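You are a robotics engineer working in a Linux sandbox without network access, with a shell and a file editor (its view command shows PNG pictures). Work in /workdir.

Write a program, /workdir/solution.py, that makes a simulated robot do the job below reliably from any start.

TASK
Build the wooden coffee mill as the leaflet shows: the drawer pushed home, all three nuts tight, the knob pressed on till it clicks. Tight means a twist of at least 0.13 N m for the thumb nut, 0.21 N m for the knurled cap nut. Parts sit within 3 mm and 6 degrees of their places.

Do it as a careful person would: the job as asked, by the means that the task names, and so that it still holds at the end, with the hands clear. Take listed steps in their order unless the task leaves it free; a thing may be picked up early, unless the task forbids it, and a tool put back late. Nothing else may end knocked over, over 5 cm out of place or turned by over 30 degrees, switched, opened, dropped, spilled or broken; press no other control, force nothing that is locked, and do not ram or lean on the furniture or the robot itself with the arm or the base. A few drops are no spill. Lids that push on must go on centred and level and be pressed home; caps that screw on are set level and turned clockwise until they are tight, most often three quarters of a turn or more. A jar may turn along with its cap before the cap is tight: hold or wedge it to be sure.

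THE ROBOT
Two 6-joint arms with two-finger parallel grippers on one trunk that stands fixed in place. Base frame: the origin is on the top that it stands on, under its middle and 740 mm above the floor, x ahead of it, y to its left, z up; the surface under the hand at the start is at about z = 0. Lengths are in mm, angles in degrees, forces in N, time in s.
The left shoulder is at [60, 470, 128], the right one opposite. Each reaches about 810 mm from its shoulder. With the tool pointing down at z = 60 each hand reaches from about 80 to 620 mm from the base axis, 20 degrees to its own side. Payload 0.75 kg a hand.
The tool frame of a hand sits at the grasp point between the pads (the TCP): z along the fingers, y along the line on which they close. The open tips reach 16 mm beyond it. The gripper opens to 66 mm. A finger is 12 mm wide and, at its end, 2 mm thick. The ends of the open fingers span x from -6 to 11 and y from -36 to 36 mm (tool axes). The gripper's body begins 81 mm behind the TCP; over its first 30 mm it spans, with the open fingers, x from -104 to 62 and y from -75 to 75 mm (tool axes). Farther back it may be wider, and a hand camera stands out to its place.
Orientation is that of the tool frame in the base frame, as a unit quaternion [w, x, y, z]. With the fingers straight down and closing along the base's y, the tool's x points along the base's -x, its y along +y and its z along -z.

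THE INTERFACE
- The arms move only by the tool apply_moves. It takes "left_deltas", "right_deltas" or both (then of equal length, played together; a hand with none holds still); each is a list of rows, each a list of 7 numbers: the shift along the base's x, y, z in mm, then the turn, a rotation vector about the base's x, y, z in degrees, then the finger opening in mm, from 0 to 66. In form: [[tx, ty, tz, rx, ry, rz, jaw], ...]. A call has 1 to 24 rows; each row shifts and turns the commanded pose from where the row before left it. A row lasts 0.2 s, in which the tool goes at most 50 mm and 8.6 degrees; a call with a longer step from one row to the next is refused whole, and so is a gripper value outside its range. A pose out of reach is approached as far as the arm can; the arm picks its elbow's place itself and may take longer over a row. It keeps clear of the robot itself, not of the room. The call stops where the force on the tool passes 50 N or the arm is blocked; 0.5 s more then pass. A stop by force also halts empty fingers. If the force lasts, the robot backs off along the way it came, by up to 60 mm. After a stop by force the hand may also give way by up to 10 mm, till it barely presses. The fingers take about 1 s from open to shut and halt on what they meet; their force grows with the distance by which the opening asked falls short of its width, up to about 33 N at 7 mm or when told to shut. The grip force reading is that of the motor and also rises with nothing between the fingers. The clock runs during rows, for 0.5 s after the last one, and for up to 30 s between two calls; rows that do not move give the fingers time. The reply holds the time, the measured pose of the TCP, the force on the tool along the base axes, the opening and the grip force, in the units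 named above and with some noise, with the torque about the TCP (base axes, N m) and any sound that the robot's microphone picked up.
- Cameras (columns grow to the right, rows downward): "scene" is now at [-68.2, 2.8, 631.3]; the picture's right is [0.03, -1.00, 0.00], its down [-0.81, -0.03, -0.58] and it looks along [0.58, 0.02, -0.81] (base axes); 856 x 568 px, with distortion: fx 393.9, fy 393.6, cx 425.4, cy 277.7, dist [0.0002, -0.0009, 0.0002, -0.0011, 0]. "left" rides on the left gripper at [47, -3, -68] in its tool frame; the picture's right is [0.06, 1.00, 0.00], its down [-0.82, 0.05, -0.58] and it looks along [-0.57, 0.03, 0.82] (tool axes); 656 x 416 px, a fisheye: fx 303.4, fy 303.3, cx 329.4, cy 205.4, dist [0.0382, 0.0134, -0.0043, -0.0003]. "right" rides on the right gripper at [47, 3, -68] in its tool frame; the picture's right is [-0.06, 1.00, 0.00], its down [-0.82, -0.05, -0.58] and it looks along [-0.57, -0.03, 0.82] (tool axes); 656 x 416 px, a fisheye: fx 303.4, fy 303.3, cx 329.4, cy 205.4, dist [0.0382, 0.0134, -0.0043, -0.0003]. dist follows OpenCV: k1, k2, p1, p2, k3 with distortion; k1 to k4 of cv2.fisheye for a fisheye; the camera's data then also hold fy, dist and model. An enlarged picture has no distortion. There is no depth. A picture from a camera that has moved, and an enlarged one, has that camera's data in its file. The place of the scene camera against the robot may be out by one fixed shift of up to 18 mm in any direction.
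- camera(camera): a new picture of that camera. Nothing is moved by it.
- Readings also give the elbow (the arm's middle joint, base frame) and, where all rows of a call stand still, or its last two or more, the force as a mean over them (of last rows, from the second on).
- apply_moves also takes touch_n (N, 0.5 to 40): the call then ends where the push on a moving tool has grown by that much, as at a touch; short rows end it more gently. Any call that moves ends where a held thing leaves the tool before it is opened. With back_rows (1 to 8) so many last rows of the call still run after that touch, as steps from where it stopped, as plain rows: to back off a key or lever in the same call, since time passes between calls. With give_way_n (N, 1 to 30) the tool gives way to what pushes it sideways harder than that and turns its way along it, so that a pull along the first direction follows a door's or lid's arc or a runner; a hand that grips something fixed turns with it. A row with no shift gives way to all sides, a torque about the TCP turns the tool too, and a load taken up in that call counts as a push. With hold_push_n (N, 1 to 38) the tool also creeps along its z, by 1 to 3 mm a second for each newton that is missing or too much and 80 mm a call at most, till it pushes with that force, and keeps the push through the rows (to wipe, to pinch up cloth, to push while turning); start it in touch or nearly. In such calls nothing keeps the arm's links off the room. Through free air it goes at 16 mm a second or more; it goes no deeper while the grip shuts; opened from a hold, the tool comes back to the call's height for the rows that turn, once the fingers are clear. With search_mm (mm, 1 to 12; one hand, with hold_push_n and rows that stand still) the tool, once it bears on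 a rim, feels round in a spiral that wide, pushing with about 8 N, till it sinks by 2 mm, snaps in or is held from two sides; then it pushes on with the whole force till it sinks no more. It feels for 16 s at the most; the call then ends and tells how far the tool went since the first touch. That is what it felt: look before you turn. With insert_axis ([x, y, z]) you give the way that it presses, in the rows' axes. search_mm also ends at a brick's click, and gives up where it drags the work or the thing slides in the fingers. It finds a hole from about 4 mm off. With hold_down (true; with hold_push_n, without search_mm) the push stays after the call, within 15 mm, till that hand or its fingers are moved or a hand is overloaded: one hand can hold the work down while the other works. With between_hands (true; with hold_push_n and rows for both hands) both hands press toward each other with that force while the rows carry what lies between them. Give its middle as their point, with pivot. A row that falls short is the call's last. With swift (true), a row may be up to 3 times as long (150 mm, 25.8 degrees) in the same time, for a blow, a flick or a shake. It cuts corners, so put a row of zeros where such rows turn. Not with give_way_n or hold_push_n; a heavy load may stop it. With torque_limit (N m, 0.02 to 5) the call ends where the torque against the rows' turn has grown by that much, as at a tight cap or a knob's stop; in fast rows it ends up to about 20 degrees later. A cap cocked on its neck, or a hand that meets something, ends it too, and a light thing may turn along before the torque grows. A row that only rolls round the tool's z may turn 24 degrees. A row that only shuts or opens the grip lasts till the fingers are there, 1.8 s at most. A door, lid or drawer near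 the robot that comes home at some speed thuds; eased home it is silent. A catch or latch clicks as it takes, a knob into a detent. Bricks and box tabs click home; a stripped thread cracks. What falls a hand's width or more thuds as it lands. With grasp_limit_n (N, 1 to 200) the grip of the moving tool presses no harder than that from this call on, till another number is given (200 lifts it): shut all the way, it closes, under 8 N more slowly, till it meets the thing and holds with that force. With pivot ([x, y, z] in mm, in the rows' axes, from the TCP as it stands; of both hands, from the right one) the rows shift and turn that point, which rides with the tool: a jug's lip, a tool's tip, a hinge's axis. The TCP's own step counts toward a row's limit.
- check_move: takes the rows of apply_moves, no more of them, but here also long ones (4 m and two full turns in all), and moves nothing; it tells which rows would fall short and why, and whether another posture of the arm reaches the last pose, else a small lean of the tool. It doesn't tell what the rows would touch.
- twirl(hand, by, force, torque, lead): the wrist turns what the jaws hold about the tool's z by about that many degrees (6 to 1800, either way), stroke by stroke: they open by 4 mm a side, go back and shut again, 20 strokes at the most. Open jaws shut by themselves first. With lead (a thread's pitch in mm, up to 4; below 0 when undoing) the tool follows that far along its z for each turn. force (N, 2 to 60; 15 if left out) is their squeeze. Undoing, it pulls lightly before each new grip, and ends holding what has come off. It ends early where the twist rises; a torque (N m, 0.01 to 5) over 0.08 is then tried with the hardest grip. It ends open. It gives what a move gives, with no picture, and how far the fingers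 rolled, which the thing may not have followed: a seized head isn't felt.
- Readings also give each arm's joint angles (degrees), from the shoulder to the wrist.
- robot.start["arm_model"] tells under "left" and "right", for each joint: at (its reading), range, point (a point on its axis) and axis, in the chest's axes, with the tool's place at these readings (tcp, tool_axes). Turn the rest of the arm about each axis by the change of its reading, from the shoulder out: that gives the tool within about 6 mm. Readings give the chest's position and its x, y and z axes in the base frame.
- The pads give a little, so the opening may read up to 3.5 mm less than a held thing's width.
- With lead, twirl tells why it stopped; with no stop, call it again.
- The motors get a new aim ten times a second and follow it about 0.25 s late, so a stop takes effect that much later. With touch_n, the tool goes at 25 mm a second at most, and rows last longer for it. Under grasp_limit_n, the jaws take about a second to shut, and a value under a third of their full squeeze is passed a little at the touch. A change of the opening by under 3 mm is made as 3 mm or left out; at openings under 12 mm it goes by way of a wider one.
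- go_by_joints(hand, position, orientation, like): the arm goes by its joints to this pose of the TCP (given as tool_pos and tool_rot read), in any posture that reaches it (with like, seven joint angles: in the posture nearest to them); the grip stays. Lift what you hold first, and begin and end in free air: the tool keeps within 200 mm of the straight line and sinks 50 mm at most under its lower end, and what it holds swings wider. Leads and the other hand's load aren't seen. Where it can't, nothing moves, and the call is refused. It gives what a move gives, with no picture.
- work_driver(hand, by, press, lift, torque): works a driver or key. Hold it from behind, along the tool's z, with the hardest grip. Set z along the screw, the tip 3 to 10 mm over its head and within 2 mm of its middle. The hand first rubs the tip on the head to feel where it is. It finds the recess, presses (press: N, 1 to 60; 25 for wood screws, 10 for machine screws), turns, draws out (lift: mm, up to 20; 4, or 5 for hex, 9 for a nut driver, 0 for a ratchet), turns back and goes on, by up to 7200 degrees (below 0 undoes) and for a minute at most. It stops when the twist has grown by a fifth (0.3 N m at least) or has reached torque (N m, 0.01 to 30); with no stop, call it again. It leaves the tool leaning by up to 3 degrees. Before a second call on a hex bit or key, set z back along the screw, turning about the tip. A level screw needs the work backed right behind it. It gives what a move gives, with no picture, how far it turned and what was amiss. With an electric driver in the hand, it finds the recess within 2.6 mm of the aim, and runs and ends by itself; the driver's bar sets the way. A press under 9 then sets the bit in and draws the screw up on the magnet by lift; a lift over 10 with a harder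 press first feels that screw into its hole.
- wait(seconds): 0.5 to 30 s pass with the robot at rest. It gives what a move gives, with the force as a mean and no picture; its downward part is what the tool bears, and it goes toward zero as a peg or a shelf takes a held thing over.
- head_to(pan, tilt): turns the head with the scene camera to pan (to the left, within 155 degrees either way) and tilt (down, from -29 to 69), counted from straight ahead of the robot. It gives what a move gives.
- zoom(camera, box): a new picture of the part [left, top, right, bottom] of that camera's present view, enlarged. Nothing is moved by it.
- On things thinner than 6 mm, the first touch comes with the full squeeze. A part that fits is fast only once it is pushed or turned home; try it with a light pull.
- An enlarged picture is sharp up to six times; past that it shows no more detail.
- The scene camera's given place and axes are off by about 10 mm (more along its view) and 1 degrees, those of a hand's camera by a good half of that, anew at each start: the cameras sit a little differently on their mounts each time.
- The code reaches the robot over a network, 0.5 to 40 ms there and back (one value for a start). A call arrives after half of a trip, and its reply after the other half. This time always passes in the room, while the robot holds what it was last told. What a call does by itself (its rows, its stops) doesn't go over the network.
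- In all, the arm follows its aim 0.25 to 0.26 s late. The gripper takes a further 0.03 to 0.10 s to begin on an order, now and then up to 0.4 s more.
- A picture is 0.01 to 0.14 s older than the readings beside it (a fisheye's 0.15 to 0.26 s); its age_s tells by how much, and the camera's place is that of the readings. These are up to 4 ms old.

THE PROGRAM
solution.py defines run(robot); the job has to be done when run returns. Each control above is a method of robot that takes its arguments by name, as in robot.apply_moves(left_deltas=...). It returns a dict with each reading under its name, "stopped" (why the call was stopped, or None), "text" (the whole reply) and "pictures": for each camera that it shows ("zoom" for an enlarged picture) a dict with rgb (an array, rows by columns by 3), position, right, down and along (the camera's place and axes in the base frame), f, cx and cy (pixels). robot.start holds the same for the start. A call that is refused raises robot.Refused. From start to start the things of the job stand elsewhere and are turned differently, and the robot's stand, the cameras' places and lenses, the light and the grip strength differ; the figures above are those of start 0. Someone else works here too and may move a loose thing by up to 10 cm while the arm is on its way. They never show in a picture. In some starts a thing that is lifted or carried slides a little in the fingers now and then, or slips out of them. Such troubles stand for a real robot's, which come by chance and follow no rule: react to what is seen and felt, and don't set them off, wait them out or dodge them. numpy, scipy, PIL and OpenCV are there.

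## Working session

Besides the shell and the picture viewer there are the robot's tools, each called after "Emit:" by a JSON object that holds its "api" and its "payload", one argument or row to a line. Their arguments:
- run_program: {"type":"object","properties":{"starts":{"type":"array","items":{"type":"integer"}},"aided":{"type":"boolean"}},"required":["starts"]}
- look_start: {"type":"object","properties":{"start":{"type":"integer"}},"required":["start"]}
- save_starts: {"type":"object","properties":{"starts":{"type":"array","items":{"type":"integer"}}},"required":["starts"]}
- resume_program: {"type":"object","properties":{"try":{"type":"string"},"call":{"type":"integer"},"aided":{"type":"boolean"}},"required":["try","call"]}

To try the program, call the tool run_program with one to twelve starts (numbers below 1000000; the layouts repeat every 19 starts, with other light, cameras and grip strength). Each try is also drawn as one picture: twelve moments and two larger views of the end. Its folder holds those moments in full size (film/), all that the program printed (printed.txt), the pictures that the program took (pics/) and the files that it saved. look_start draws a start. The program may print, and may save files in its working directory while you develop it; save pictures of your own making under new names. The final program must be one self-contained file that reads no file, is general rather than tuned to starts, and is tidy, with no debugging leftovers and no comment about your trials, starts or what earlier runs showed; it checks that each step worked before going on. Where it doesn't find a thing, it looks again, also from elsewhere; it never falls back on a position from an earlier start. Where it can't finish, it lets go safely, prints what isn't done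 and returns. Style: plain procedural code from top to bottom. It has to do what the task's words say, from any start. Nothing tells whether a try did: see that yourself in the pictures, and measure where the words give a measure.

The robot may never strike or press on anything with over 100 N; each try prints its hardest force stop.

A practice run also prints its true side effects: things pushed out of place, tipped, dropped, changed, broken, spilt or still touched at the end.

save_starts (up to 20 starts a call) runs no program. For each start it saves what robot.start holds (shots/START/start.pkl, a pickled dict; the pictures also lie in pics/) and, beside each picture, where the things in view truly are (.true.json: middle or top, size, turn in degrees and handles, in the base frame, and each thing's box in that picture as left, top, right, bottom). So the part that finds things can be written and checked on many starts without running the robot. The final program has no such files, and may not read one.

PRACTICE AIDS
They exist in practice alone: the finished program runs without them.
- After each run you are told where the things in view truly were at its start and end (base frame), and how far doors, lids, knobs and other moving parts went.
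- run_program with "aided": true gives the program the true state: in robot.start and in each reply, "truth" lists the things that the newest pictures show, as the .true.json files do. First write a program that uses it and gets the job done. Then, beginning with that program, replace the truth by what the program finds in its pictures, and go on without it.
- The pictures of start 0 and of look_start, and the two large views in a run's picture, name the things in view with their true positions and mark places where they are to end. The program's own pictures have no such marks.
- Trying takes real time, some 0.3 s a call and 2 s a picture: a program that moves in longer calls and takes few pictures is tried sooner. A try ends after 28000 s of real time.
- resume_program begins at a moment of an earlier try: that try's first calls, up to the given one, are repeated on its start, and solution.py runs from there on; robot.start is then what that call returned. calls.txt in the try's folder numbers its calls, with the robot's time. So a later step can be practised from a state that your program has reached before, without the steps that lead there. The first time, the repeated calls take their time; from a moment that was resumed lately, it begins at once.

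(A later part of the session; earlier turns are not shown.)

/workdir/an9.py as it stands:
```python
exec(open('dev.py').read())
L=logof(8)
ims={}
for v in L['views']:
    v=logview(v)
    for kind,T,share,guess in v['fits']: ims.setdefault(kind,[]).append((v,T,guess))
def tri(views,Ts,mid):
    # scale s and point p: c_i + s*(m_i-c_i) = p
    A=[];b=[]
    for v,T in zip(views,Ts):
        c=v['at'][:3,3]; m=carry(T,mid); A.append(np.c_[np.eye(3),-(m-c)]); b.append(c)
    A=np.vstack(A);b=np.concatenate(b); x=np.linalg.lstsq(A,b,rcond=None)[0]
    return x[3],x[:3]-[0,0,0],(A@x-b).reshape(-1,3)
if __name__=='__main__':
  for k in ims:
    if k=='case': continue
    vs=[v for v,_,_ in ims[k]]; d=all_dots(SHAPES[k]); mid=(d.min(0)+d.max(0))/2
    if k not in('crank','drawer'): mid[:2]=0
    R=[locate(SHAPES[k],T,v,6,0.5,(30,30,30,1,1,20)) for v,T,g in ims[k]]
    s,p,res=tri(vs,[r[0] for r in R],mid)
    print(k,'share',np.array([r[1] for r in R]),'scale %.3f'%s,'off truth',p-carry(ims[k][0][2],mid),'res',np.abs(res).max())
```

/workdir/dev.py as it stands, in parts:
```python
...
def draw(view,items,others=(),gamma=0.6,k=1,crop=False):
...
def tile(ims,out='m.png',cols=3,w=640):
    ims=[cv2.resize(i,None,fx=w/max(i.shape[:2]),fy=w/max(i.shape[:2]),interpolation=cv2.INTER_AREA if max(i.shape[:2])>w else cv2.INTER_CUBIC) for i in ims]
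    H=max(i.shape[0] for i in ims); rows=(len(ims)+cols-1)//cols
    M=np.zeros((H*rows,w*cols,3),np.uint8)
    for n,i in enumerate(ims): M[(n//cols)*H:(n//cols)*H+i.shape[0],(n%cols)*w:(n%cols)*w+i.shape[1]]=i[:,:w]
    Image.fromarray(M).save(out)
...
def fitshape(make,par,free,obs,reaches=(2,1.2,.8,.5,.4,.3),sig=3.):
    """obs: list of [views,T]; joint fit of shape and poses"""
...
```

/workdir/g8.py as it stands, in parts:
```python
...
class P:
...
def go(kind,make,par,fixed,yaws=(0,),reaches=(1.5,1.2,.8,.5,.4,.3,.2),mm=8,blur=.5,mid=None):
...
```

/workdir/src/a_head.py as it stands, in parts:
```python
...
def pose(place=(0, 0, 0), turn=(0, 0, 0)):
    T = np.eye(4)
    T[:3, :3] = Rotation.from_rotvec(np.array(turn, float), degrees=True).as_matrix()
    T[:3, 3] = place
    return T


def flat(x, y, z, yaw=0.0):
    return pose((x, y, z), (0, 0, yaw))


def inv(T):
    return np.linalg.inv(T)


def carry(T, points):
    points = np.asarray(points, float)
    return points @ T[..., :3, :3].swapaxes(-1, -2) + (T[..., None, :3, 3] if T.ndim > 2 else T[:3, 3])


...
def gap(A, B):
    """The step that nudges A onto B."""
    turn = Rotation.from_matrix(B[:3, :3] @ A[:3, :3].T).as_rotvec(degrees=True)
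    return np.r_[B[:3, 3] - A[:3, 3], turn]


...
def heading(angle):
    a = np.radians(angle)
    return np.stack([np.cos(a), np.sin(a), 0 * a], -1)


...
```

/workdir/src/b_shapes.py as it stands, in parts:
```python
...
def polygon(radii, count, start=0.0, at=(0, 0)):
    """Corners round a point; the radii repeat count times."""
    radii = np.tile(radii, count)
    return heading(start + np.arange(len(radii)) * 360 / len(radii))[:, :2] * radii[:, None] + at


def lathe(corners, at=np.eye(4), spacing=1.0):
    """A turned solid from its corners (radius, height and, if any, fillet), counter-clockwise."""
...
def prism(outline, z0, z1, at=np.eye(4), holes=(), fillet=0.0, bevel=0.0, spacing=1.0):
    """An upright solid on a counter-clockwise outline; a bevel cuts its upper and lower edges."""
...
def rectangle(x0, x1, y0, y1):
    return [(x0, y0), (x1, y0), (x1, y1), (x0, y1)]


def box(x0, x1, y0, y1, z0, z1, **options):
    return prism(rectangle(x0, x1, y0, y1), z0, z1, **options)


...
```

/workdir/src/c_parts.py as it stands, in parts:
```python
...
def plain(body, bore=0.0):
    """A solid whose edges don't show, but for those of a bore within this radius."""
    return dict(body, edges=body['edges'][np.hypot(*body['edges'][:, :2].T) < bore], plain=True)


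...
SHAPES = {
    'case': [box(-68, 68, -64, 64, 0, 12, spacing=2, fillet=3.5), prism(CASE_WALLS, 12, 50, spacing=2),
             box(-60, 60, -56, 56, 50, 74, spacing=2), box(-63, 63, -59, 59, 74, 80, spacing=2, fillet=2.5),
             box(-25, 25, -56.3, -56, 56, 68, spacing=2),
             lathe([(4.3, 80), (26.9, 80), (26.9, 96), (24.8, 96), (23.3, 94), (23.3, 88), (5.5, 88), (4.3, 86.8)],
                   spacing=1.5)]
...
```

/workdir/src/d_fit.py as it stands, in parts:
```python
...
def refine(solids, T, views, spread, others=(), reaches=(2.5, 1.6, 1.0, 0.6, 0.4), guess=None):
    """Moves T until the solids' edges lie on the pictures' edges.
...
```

View /workdir/m.png

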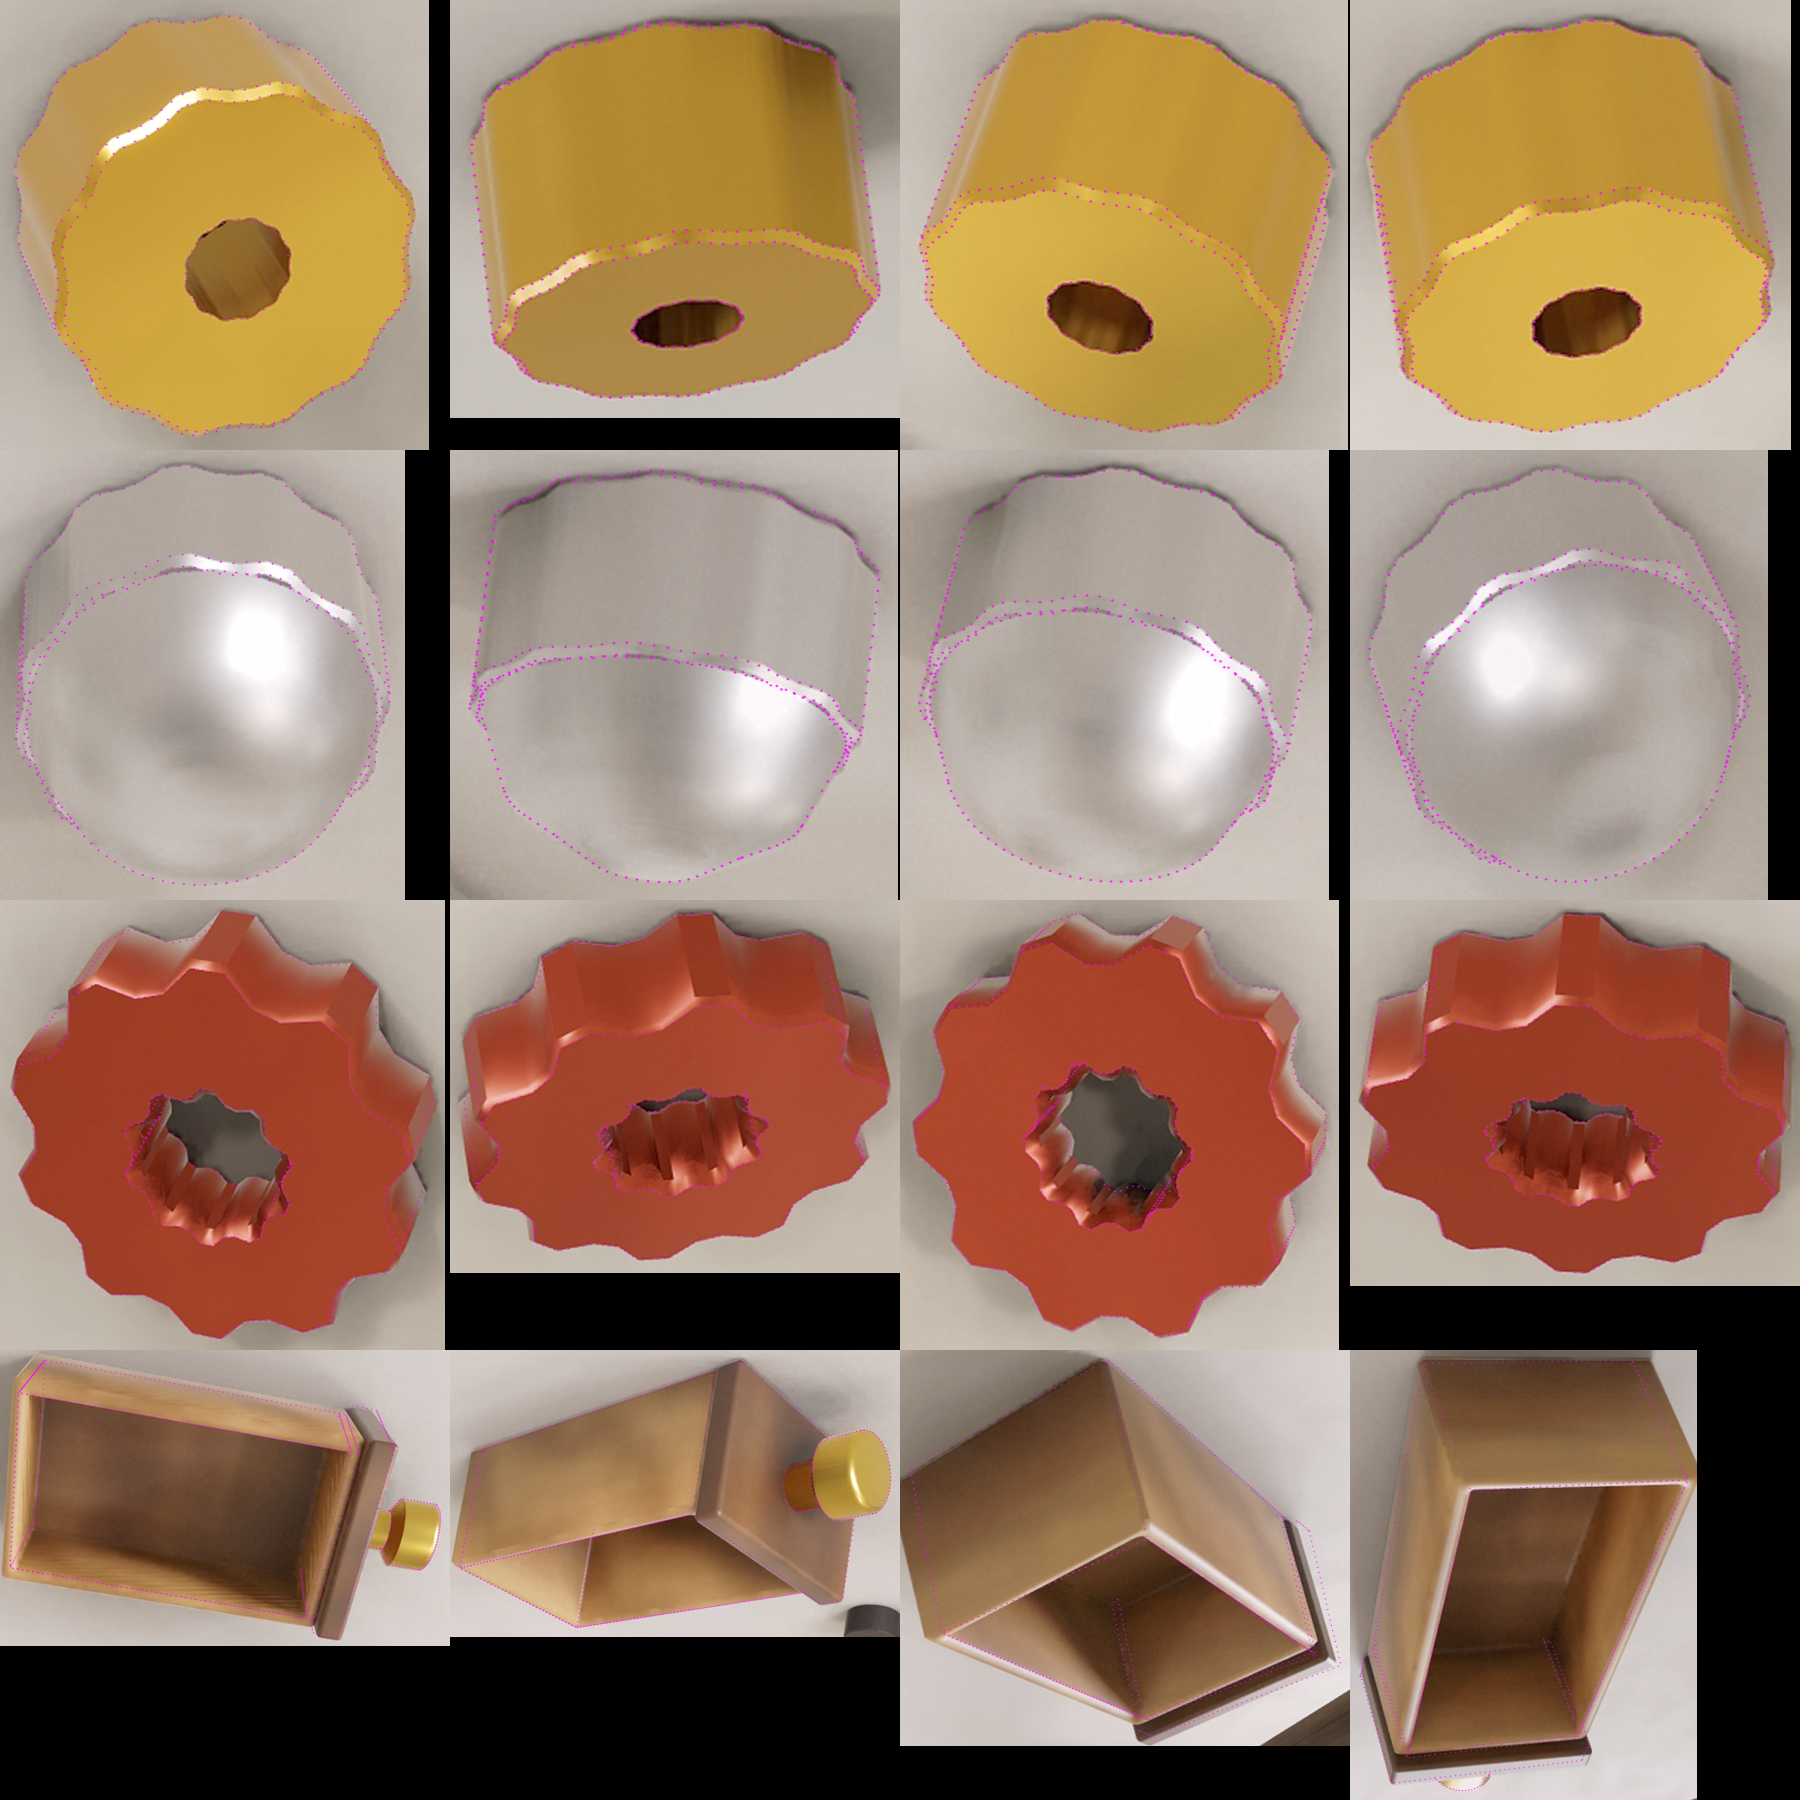

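```bash
cd /workdir && cat > g9.py <<'E'
from g8 import *
def wheel3(p):
    g=P(p)
    o=np.array([heading(36*k+t)[:2]*r for k in range(10) for t,r in((-g.aw,g.ro),(g.aw,g.ro),(18-g.av,g.rv),(18+g.av,g.rv))])
    return [prism(o,0,g.h,bevel=.5,spacing=.7), plain(prism(o*.6,0,g.h,holes=[o*g.ho/g.ro],spacing=.7,bevel=g.b),9)]
def drawer(p):
    g=P(p)
    return [prism(rectangle(-g.w,g.w,0,g.L),g.z0,g.h,holes=[rectangle(-g.w+g.t,g.w-g.t,g.t2,g.L-g.t)],spacing=1.5,fillet=1.2),plain(box(-g.w+1,g.w-1,1,g.L-1,g.z0,4,spacing=1.5)),box(-g.fw,g.fw,-g.ft,0,g.f0,g.fh,fillet=1.5,spacing=1.5),
      lathe([(0,g.ft),(g.nr,g.ft),(g.nr,g.k0),(g.kr,g.k1,.6),(g.kr,g.k2,1.5),(0,g.k2)],pose((0,0,g.kz),(90,0,0)))]
vs=[v for v,_,_ in ims['drawer']]; T=pose((-1,1,0))@ims['drawer'][0][2]
par=dict(w=26,L=94,z0=0,h=37,t=3,t2=3,fw=29,ft=8,f0=0,fh=40,nr=5.7,k0=16.8,k1=19.6,kr=9.5,k2=30,kz=20.5)
obs=[[vs,T]]
par=fitshape(drawer,par,[k for k in par if k not in('z0','t','t2')],obs,reaches=(5,4,3,2,2))
print(gap(T,obs[0][1]))
obs=[[[v],obs[0][1]] for v in vs]
par=fitshape(drawer,par,[k for k in par if k not in('z0','fw')],obs,reaches=(1.5,1,1,.7,.5,.4),sig=1)
s,p,res=tri(vs,[o[1] for o in obs],np.array([0,40,20.])); print(s,p,res,[gap(T,o[1]) for o in obs])
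print([refine(drawer(par),o[1],o[0],(9,9,9,2,2,9),reaches=(.5,.3))[1] for o in obs])
o=[draw(o[0][0],[(drawer(par),o[1])],crop=True,k=2,gamma=.7) for o in obs]
tile(o,cols=2,w=800)
go('wheel',wheel3,dict(aw=4.5,av=4.5,ro=18,rv=15.3,h=9.2,b=1,ho=6.5),['ro'],(0,12,24))
go('collar',collar,dict(ri=6.4,ci=1,ro=10.4,co=.5,h=13),['ro'])
E
python3 g9.py
```

```text
w=27.82(0.09) L=91.17(0.29) h=37.47(0.22) fw=28.62(0.19) ft=8.66(0.32) f0=1.41(0.46) fh=38.59(0.35) nr=5.70(3.00) k0=16.88(0.43) k1=19.03(0.49) kr=9.70(0.23) k2=30.05(0.37) kz=21.31(0.34)
[-2.29  0.34 -2.35 -0.39  0.52  0.88]
w=27.75(0.09) L=91.81(0.30) h=36.24(0.16) t=3.53(0.13) t2=3.08(0.84) ft=8.63(0.13) f0=0.49(0.18) fh=37.65(0.17) nr=5.80(0.12) k0=16.86(0.17) k1=19.25(0.18) kr=9.75(0.08) k2=30.46(0.19) kz=20.51(0.16)
1.0024398382462607 [ 109.44 -205.04   18.49] [[ 0.32 -0.4  -0.61]
 [-0.49  0.49  0.96]
 [-0.59  0.57 -0.7 ]
 [ 0.77 -0.66  0.35]] [array([-2.16,  0.26,  0.22, -0.59,  0.98,  0.39]), array([-1.56, -0.11, -1.96, -0.83,  0.59, -0.69]), array([-0.44, -0.97, -0.47, -0.25,  0.1 ,  0.52]), array([-1.88,  0.24, -1.38, -0.61,  0.2 ,  1.16])]
[np.float64(0.4806188328974603), np.float64(0.437792234319429), np.float64(0.5301043120407829), np.float64(0.2672132701911734)]
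aw=4.70(0.11) av=3.95(0.19) rv=15.86(0.02) h=8.95(0.03) b=-0.01(0.02) ho=7.45(0.02)
wheel shares [0.43 0.47 0.39 0.47] scale 1.003 [ 0.05 -0.61  1.9 ] res 0.6456480590064189 yaws [np.float64(-4.2), np.float64(-3.9), np.float64(-4.0), np.float64(31.8)] [np.float64(0.4), np.float64(0.3), np.float64(0.5), np.float64(0.4)]
   scaled {'aw': np.float64(4.72), 'av': np.float64(3.96), 'ro': np.float64(18.05), 'rv': np.float64(15.91), 'h': np.float64(8.98), 'b': np.float64(-0.01), 'ho': np.float64(7.47)}
ri=6.39(0.02) ci=1.01(0.02) co=0.51(0.02) h=12.92(0.10)
collar shares [0.59 0.56 0.6  0.62] scale 1.002 [0.06 1.86 1.1 ] res 0.8646109290191646 yaws [np.float64(0.1), np.float64(0.3), np.float64(0.2), np.float64(-0.0)] [np.float64(0.5), np.float64(0.3), np.float64(0.3), np.float64(0.6)]
   scaled {'ri': np.float64(6.4), 'ci': np.float64(1.01), 'ro': np.float64(10.42), 'co': np.float64(0.51), 'h': np.float64(12.95)}
```

View /workdir/m.png

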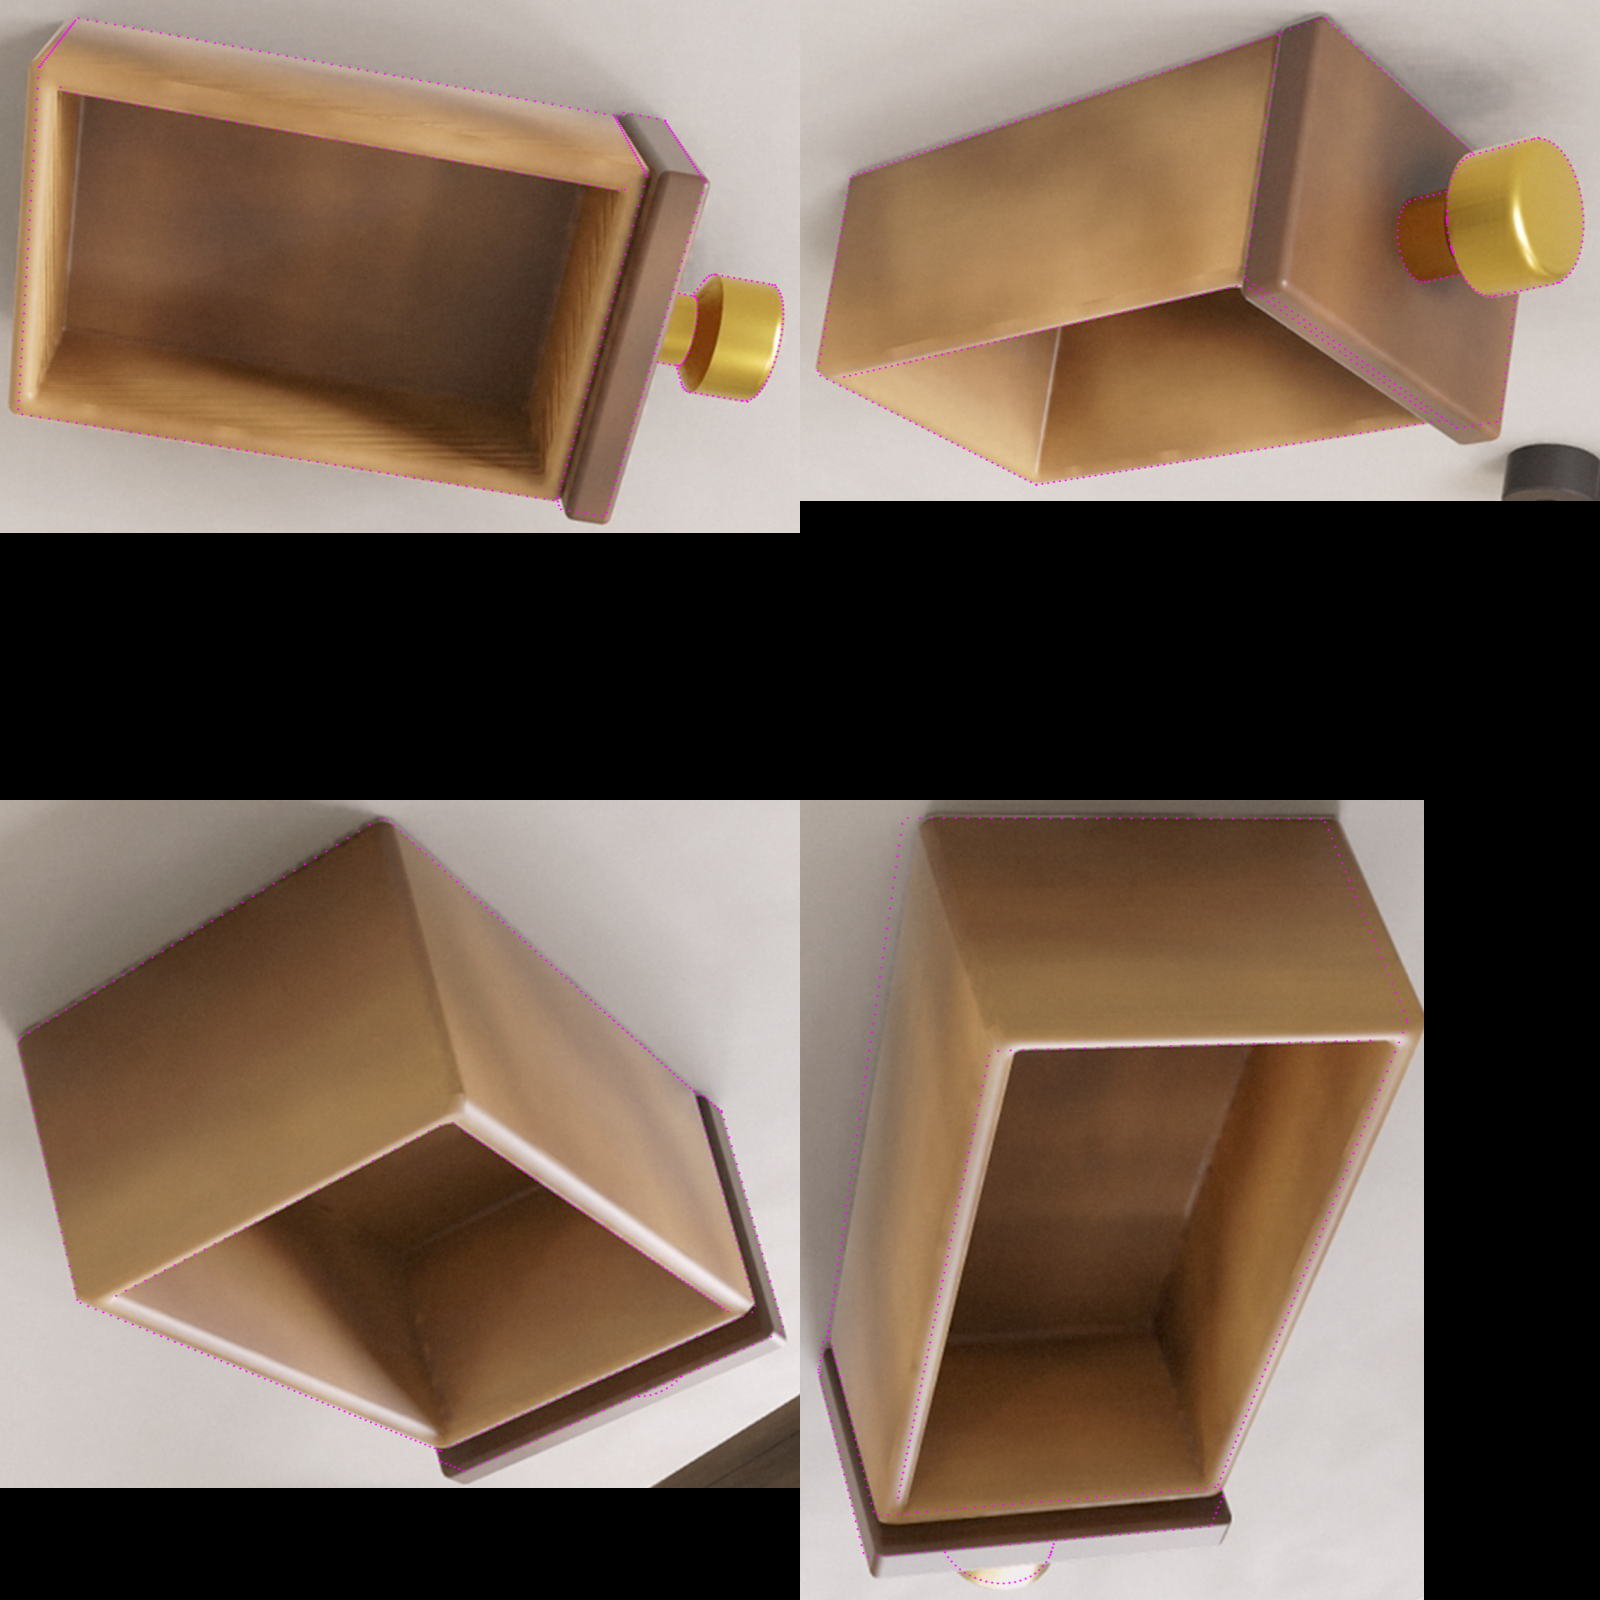

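```bash
cd /workdir && cat > g10.py <<'E'
from g8 import *
def drawer(p):
    g=P(p)
    return [prism(rectangle(-g.w,g.w,0,g.L),g.z0,g.h,holes=[rectangle(-g.w+g.t,g.w-g.t,g.t2,g.L-g.t)],spacing=1.5,fillet=1.2),plain(box(-g.w+1,g.w-1,1,g.L-1,g.z0,4,spacing=1.5)),box(-g.fw,g.fw,-g.ft,0,g.f0,g.fh,fillet=1.5,spacing=1.5),
      lathe([(0,g.ft),(g.nr,g.ft),(g.nr,g.k0),(g.kr,g.k1,.6),(g.kr,g.k2,1.5),(0,g.k2)],pose((0,0,g.kz),(90,0,0)))]
par=dict(w=27.5,L=92.5,z0=0,h=36,t=3.5,t2=3.5,fw=29.5,ft=8.5,f0=0,fh=41,nr=5.8,k0=16.8,k1=19.3,kr=9.7,k2=30.5,kz=20.5)
o=go('drawer',drawer,par,['z0','fw'],reaches=(2,1.5,1,1,.7,.5,.4),blur=.8)
for v,T,g in ims['case']:
    if carry(inv(T),v['at'][:3,3])[1]<-70: o.append(draw(v,[(SHAPES['case'],T)],crop=True,k=2,gamma=.7))
tile(o[:9],cols=3,w=660)
E
python3 g10.py
```

```text
w=28.41(0.07) L=95.30(0.25) h=36.91(0.13) t=3.79(0.10) t2=3.29(0.97) ft=8.16(0.12) f0=0.18(0.16) fh=41.06(0.14) nr=5.89(0.12) k0=17.02(0.17) k1=19.40(0.22) kr=9.92(0.14) k2=30.75(0.19) kz=20.69(0.15)
drawer shares [0.52 0.56 0.59 0.57] scale 0.980 [-3.36  1.47 -0.7 ] res 1.394784026829143 yaws [np.float64(0.5), np.float64(-0.2), np.float64(0.3), np.float64(0.0)] [np.float64(1.5), np.float64(1.1), np.float64(0.3), np.float64(0.6)]
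   scaled {'w': np.float64(27.85), 'L': np.float64(93.4), 'z0': np.float64(0.0), 'h': np.float64(36.17), 't': np.float64(3.71), 't2': np.float64(3.22), 'fw': np.float64(28.91), 'ft': np.float64(8.0), 'f0': np.float64(0.17), 'fh': np.float64(40.24), 'nr': np.float64(5.78), 'k0': np.float64(16.68), 'k1': np.float64(19.02), 'kr': np.float64(9.72), 'k2': np.float64(30.13), 'kz': np.float64(20.28)}
```

View /workdir/m.png

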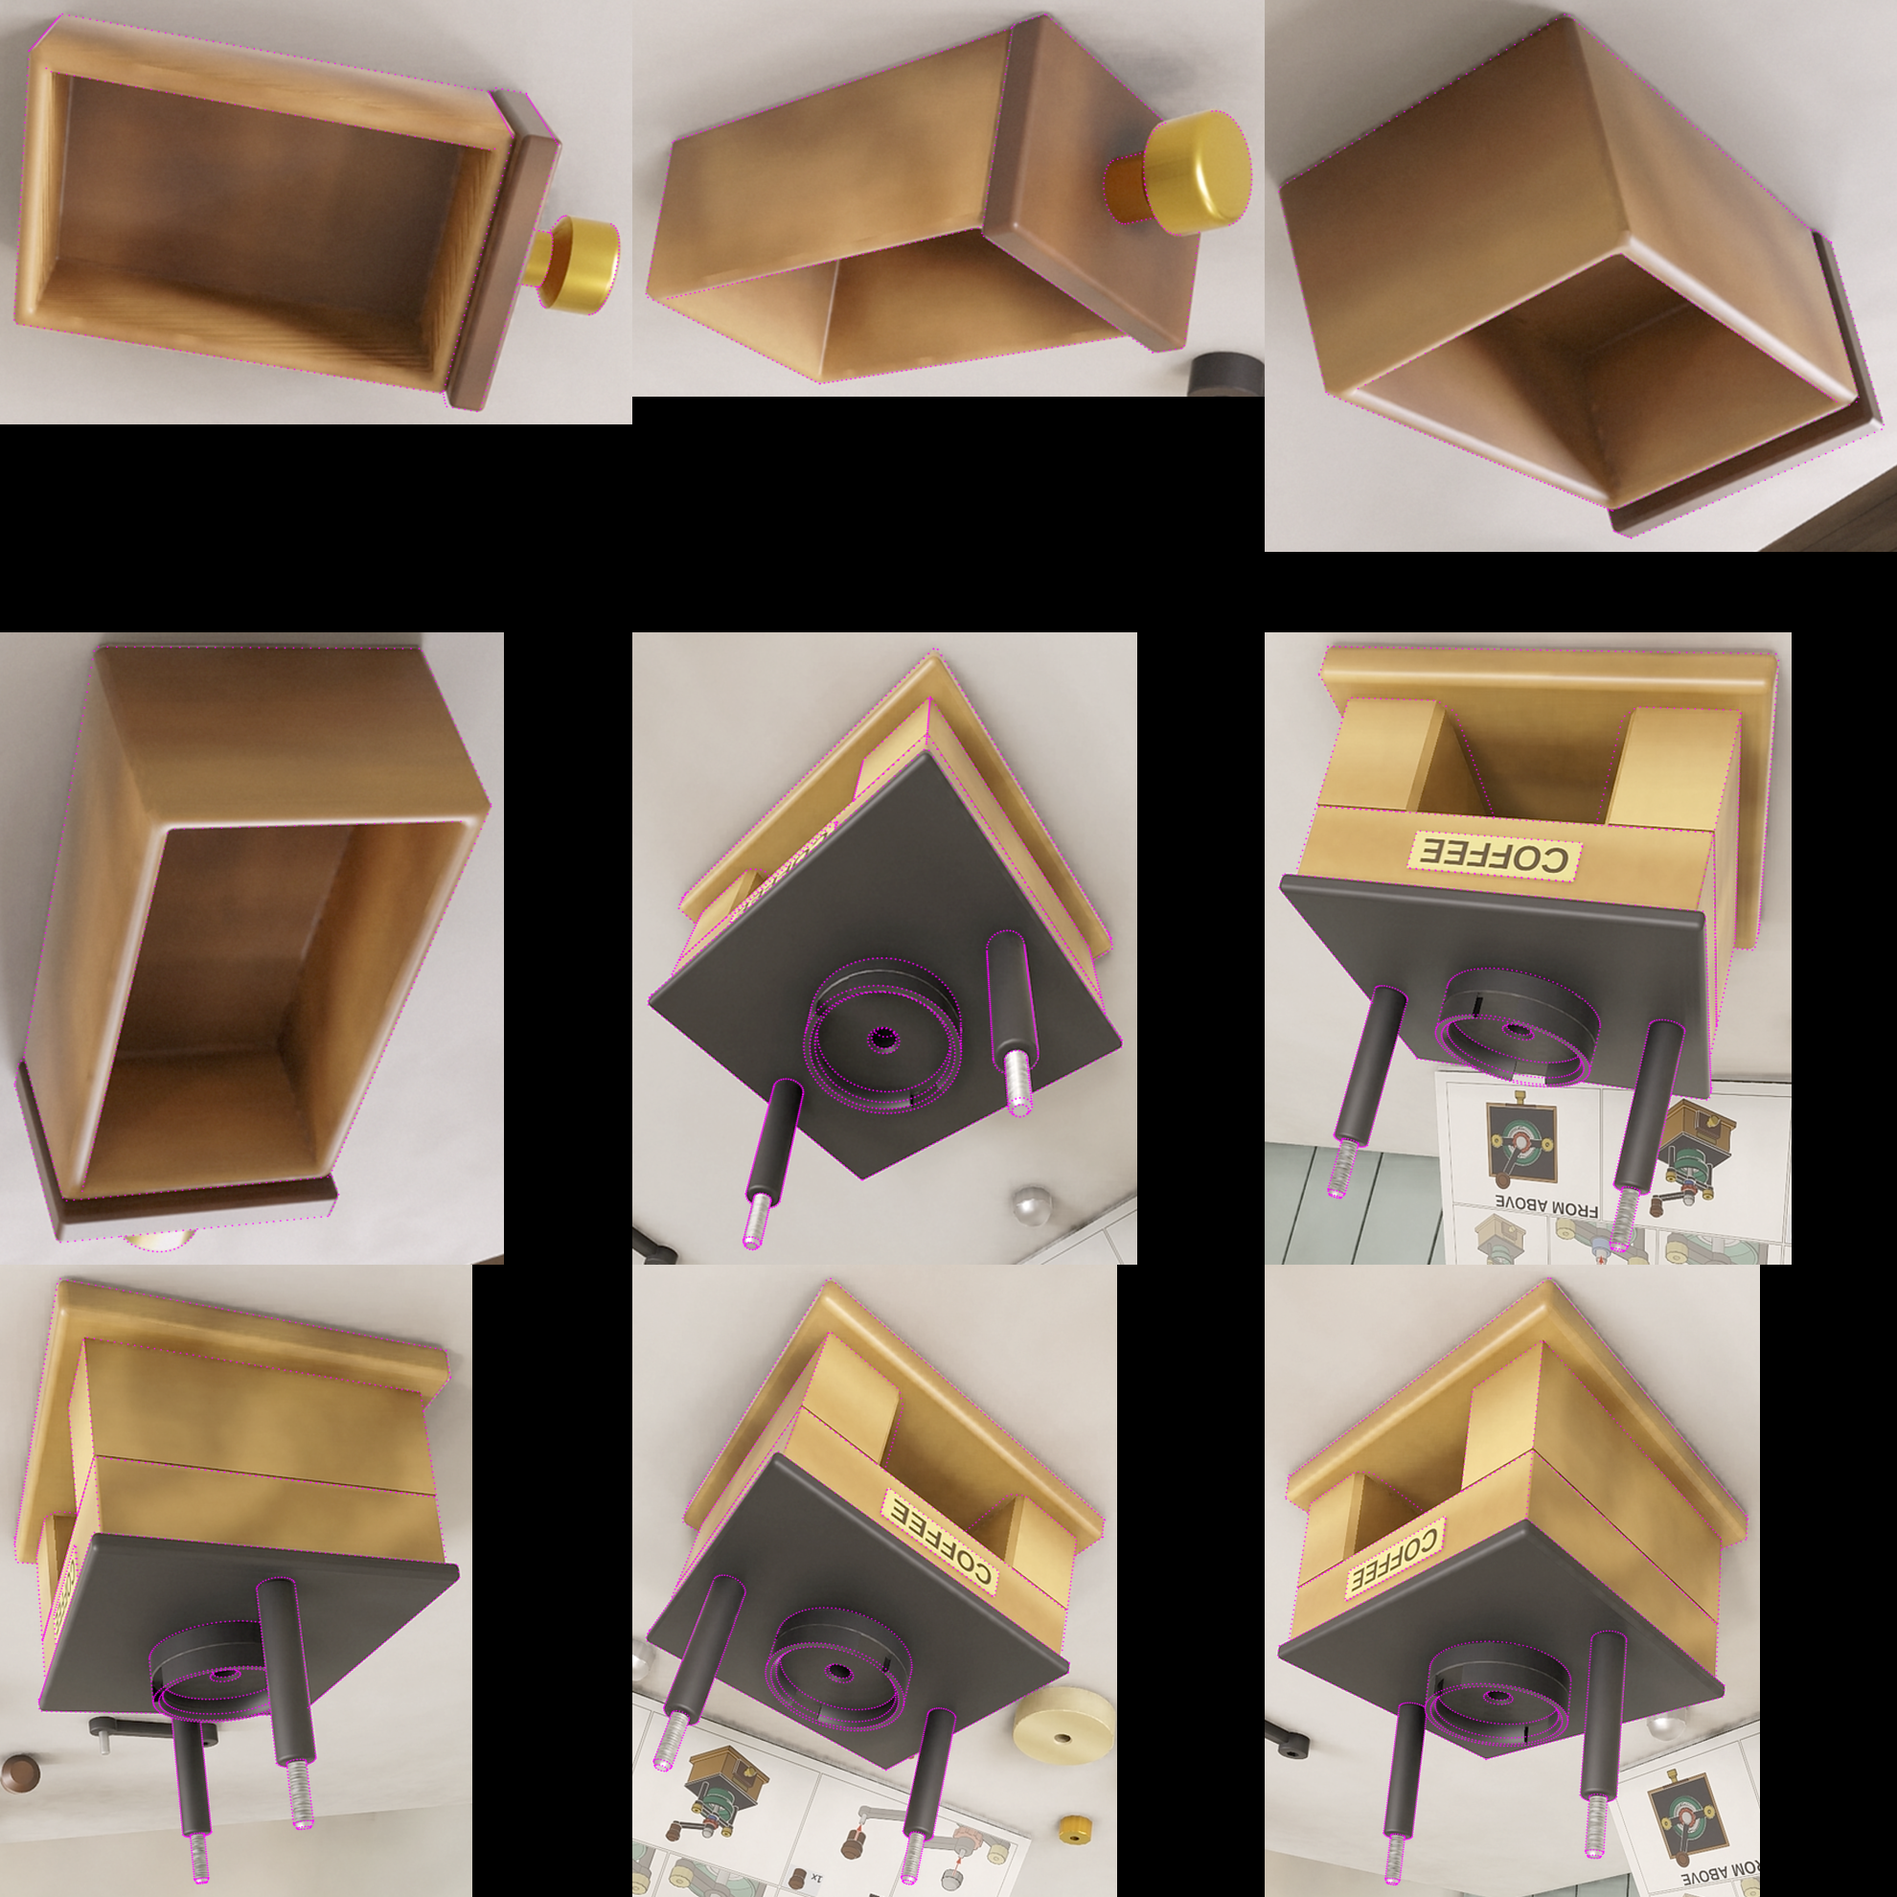

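```bash
cd /workdir && cat > g11.py <<'E'
from g8 import *
def cap(p):
    g=P(p)
    return [prism(polygon([g.ro,g.rm,g.rv,g.rm],12),0,g.h,bevel=g.b,spacing=.7),lathe([(0,g.h),(g.d0,g.h),(g.d1,g.z1,.6),(g.d2,g.z2,.6),(0,g.H)],spacing=.7)]
def shaft(p):
    g=P(p)
    return [lathe([(0,0),(4,0),(4,g.z0),(g.R,g.z0),(g.r1,g.z1),(g.r,g.z1),(g.r,g.z2-g.c),(g.r-g.c,g.z2),(0,g.z2)]),prism(polygon([g.hx],6,30),g.z2,g.z3,fillet=.3,spacing=.7),lathe([(0,g.z3),(g.t,g.z3),(g.t,111-g.tc),(g.t-g.tc,111),(0,111)],spacing=.7)]
def ring(p):
    g=P(p); return [lathe([(g.rb,0),(g.R,0),(g.R,g.h),(g.rt,g.h),(g.ri,g.z1),(g.ri,g.z0)])]+[box(-g.lw,g.lw,a,b,g.l0,g.l1,fillet=.5) for a,b in((22,g.L),(-g.L,-22))]
def hopper(p):
    g=P(p); return [lathe([(g.ri,0),(g.r,0),(g.r,g.z0),(g.R,g.z1),(g.R,g.h,.8),(g.Ri,g.h),(g.Ri,g.z2),(g.ri,g.z3)],spacing=1.5)]
def knob(p):
    g=P(p); return [lathe([(g.hr,17),(g.hr,1),(g.hr+1,0),(g.r-.6,0),(g.r,.6),(g.r,g.z0),(g.R,g.z1,3),(g.R,g.z2),(g.rt,g.h),(0,g.h),(0,17)])]
o=[]
o+=go('cap nut',cap,dict(ro=12.1,rm=11.8,rv=11.4,h=11,b=.5,d0=11.2,d1=9.1,z1=16,d2=4.6,z2=18.7,H=19.2),['ro'],(12,))
o+=go('shaft',shaft,dict(z0=7,R=15,r1=7.9,z1=25,r=5.9,z2=78.5,c=.5,hx=4.65,z3=99,t=2.9,tc=1),['z0'],(0,))
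o+=go('ring',ring,dict(rb=17.5,R=22.95,h=19,rt=17.9,ri=12.7,z1=11.8,z0=6,lw=4,L=26.4,l0=1,l1=7),['R','rb'])
o+=go('hopper',hopper,dict(ri=27.5,r=30.8,z0=19,R=38.6,z1=29,h=49.5,Ri=35.4,z2=30,z3=20),['R'])
tile(o,cols=4,w=480)
def case(p):
    g=P(p); W=[(-60,-56),(-g.a,-56),(-g.b,-56+g.c),(-g.b,40),(g.b,40),(g.b,-56+g.c),(g.a,-56),(60,-56),(60,56),(-60,56)]
    return [box(-68,68,-64,64,0,g.z0,spacing=2,fillet=3.5),prism(W,g.z0,g.z1,spacing=1),box(-60,60,-56,56,g.z1,74,spacing=2),box(-63,63,-59,59,74,80,spacing=2,fillet=2.5),box(-25,25,-56.3,-56,g.t0,g.t1,spacing=2),
      lathe([(g.h,80),(g.R,80),(g.R,g.s1),(g.Ri+1.5,g.s1),(g.Ri,g.s1-2),(g.Ri,g.s0),(g.h+1.2,g.s0),(g.h,g.s0-1.2)],spacing=1.5)]+[lathe([(0,80),(g.pr,80),(g.pr,g.p1,1),(g.sr,g.p1),(g.sr,g.p2-g.sc),(g.sr-g.sc,g.p2),(0,g.p2)],flat(x,0,0)) for x in(-g.px,g.px)]
par=dict(a=30.9,b=28.5,c=2.5,z0=12,z1=50,t0=56,t1=68,h=4.3,R=26.9,s1=96,Ri=23.3,s0=88,pr=5.9,p1=136,sr=2.9,p2=156,sc=1.2,px=50)
fitshape(case,par,list(par),[[[v],T] for v,T,g in ims['case']],reaches=(1.2,.8,.5,.4),sig=1)
E
python3 g11.py
```

```text
rm=11.78(0.05) rv=11.40(0.05) h=10.73(0.07) b=-0.00(0.02) d0=11.15(0.04) d1=9.15(0.12) z1=15.75(0.18) d2=3.74(0.73) z2=19.29(0.34) H=19.30(2.99)
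cap nut shares [0.26 0.21 0.3  0.26] scale 1.001 [-0.01  0.01  0.49] res 1.169318051776031 yaws [np.float64(12.1), np.float64(13.5), np.float64(11.3), np.float64(12.0)] [np.float64(1.8), np.float64(2.7), np.float64(1.5), np.float64(1.9)]
   scaled {'ro': np.float64(12.11), 'rm': np.float64(11.79), 'rv': np.float64(11.41), 'h': np.float64(10.74), 'b': np.float64(-0.0), 'd0': np.float64(11.16), 'd1': np.float64(9.15), 'z1': np.float64(15.76), 'd2': np.float64(3.75), 'z2': np.float64(19.3), 'H': np.float64(19.31)}
R=14.99(0.09) r1=7.95(0.08) z1=25.12(0.12) r=5.96(0.05) z2=77.64(0.54) c=-0.04(0.12) hx=4.68(0.06) z3=99.45(0.13) t=2.93(0.04) tc=1.32(0.12)
shaft shares [0.28 0.29 0.3  0.31] scale 1.002 [0.49 2.76 1.  ] res 0.3307829535004032 yaws [np.float64(1.7), np.float64(1.8), np.float64(2.8), np.float64(0.1)] [np.float64(0.5), np.float64(1.0), np.float64(1.1), np.float64(0.6)]
   scaled {'z0': np.float64(7.01), 'R': np.float64(15.02), 'r1': np.float64(7.97), 'z1': np.float64(25.17), 'r': np.float64(5.97), 'z2': np.float64(77.8), 'c': np.float64(-0.04), 'hx': np.float64(4.69), 'z3': np.float64(99.65), 't': np.float64(2.94), 'tc': np.float64(1.32)}
h=18.87(0.05) rt=17.92(0.02) ri=12.73(0.03) z1=11.84(0.06) z0=5.16(0.13) lw=4.07(0.06) L=26.09(0.08) l0=1.00(0.11) l1=6.55(0.10)
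ring shares [0.49 0.43 0.55 0.41] scale 1.002 [ 0.75 -0.18  1.61] res 0.799297640943962 yaws [np.float64(0.4), np.float64(0.3), np.float64(-0.5), np.float64(0.4)] [np.float64(0.3), np.float64(0.1), np.float64(0.7), np.float64(0.3)]
   scaled {'rb': np.float64(17.53), 'R': np.float64(22.98), 'h': np.float64(18.9), 'rt': np.float64(17.95), 'ri': np.float64(12.75), 'z1': np.float64(11.85), 'z0': np.float64(5.16), 'lw': np.float64(4.08), 'L': np.float64(26.13), 'l0': np.float64(1.0), 'l1': np.float64(6.56)}
ri=27.32(0.04) r=30.63(0.06) z0=19.36(0.08) z1=29.12(0.07) h=49.03(0.08) Ri=35.39(0.03) z2=29.20(0.08) z3=19.14(0.11)
hopper shares [0.58 0.63 0.62 0.61] scale 1.006 [2.32 1.35 1.67] res 0.9051390740418128 yaws [np.float64(0.1), np.float64(-0.0), np.float64(1.0), np.float64(0.8)] [np.float64(0.4), np.float64(0.4), np.float64(0.2), np.float64(0.5)]
   scaled {'ri': np.float64(27.48), 'r': np.float64(30.8), 'z0': np.float64(19.47), 'R': np.float64(38.82), 'z1': np.float64(29.29), 'h': np.float64(49.32), 'Ri': np.float64(35.6), 'z2': np.float64(29.37), 'z3': np.float64(19.25)}
a=30.54(0.14) b=28.80(0.09) c=2.95(0.38) z0=11.90(0.05) z1=49.92(0.03) t0=55.84(0.10) t1=67.72(0.08) h=4.20(0.08) R=26.79(0.04) s1=95.99(0.04) Ri=23.21(0.04) s0=88.08(0.06) pr=5.74(0.02) p1=136.14(0.07) sr=2.76(0.03) p2=156.18(0.11) sc=1.27(0.14) px=49.98(0.03)
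```

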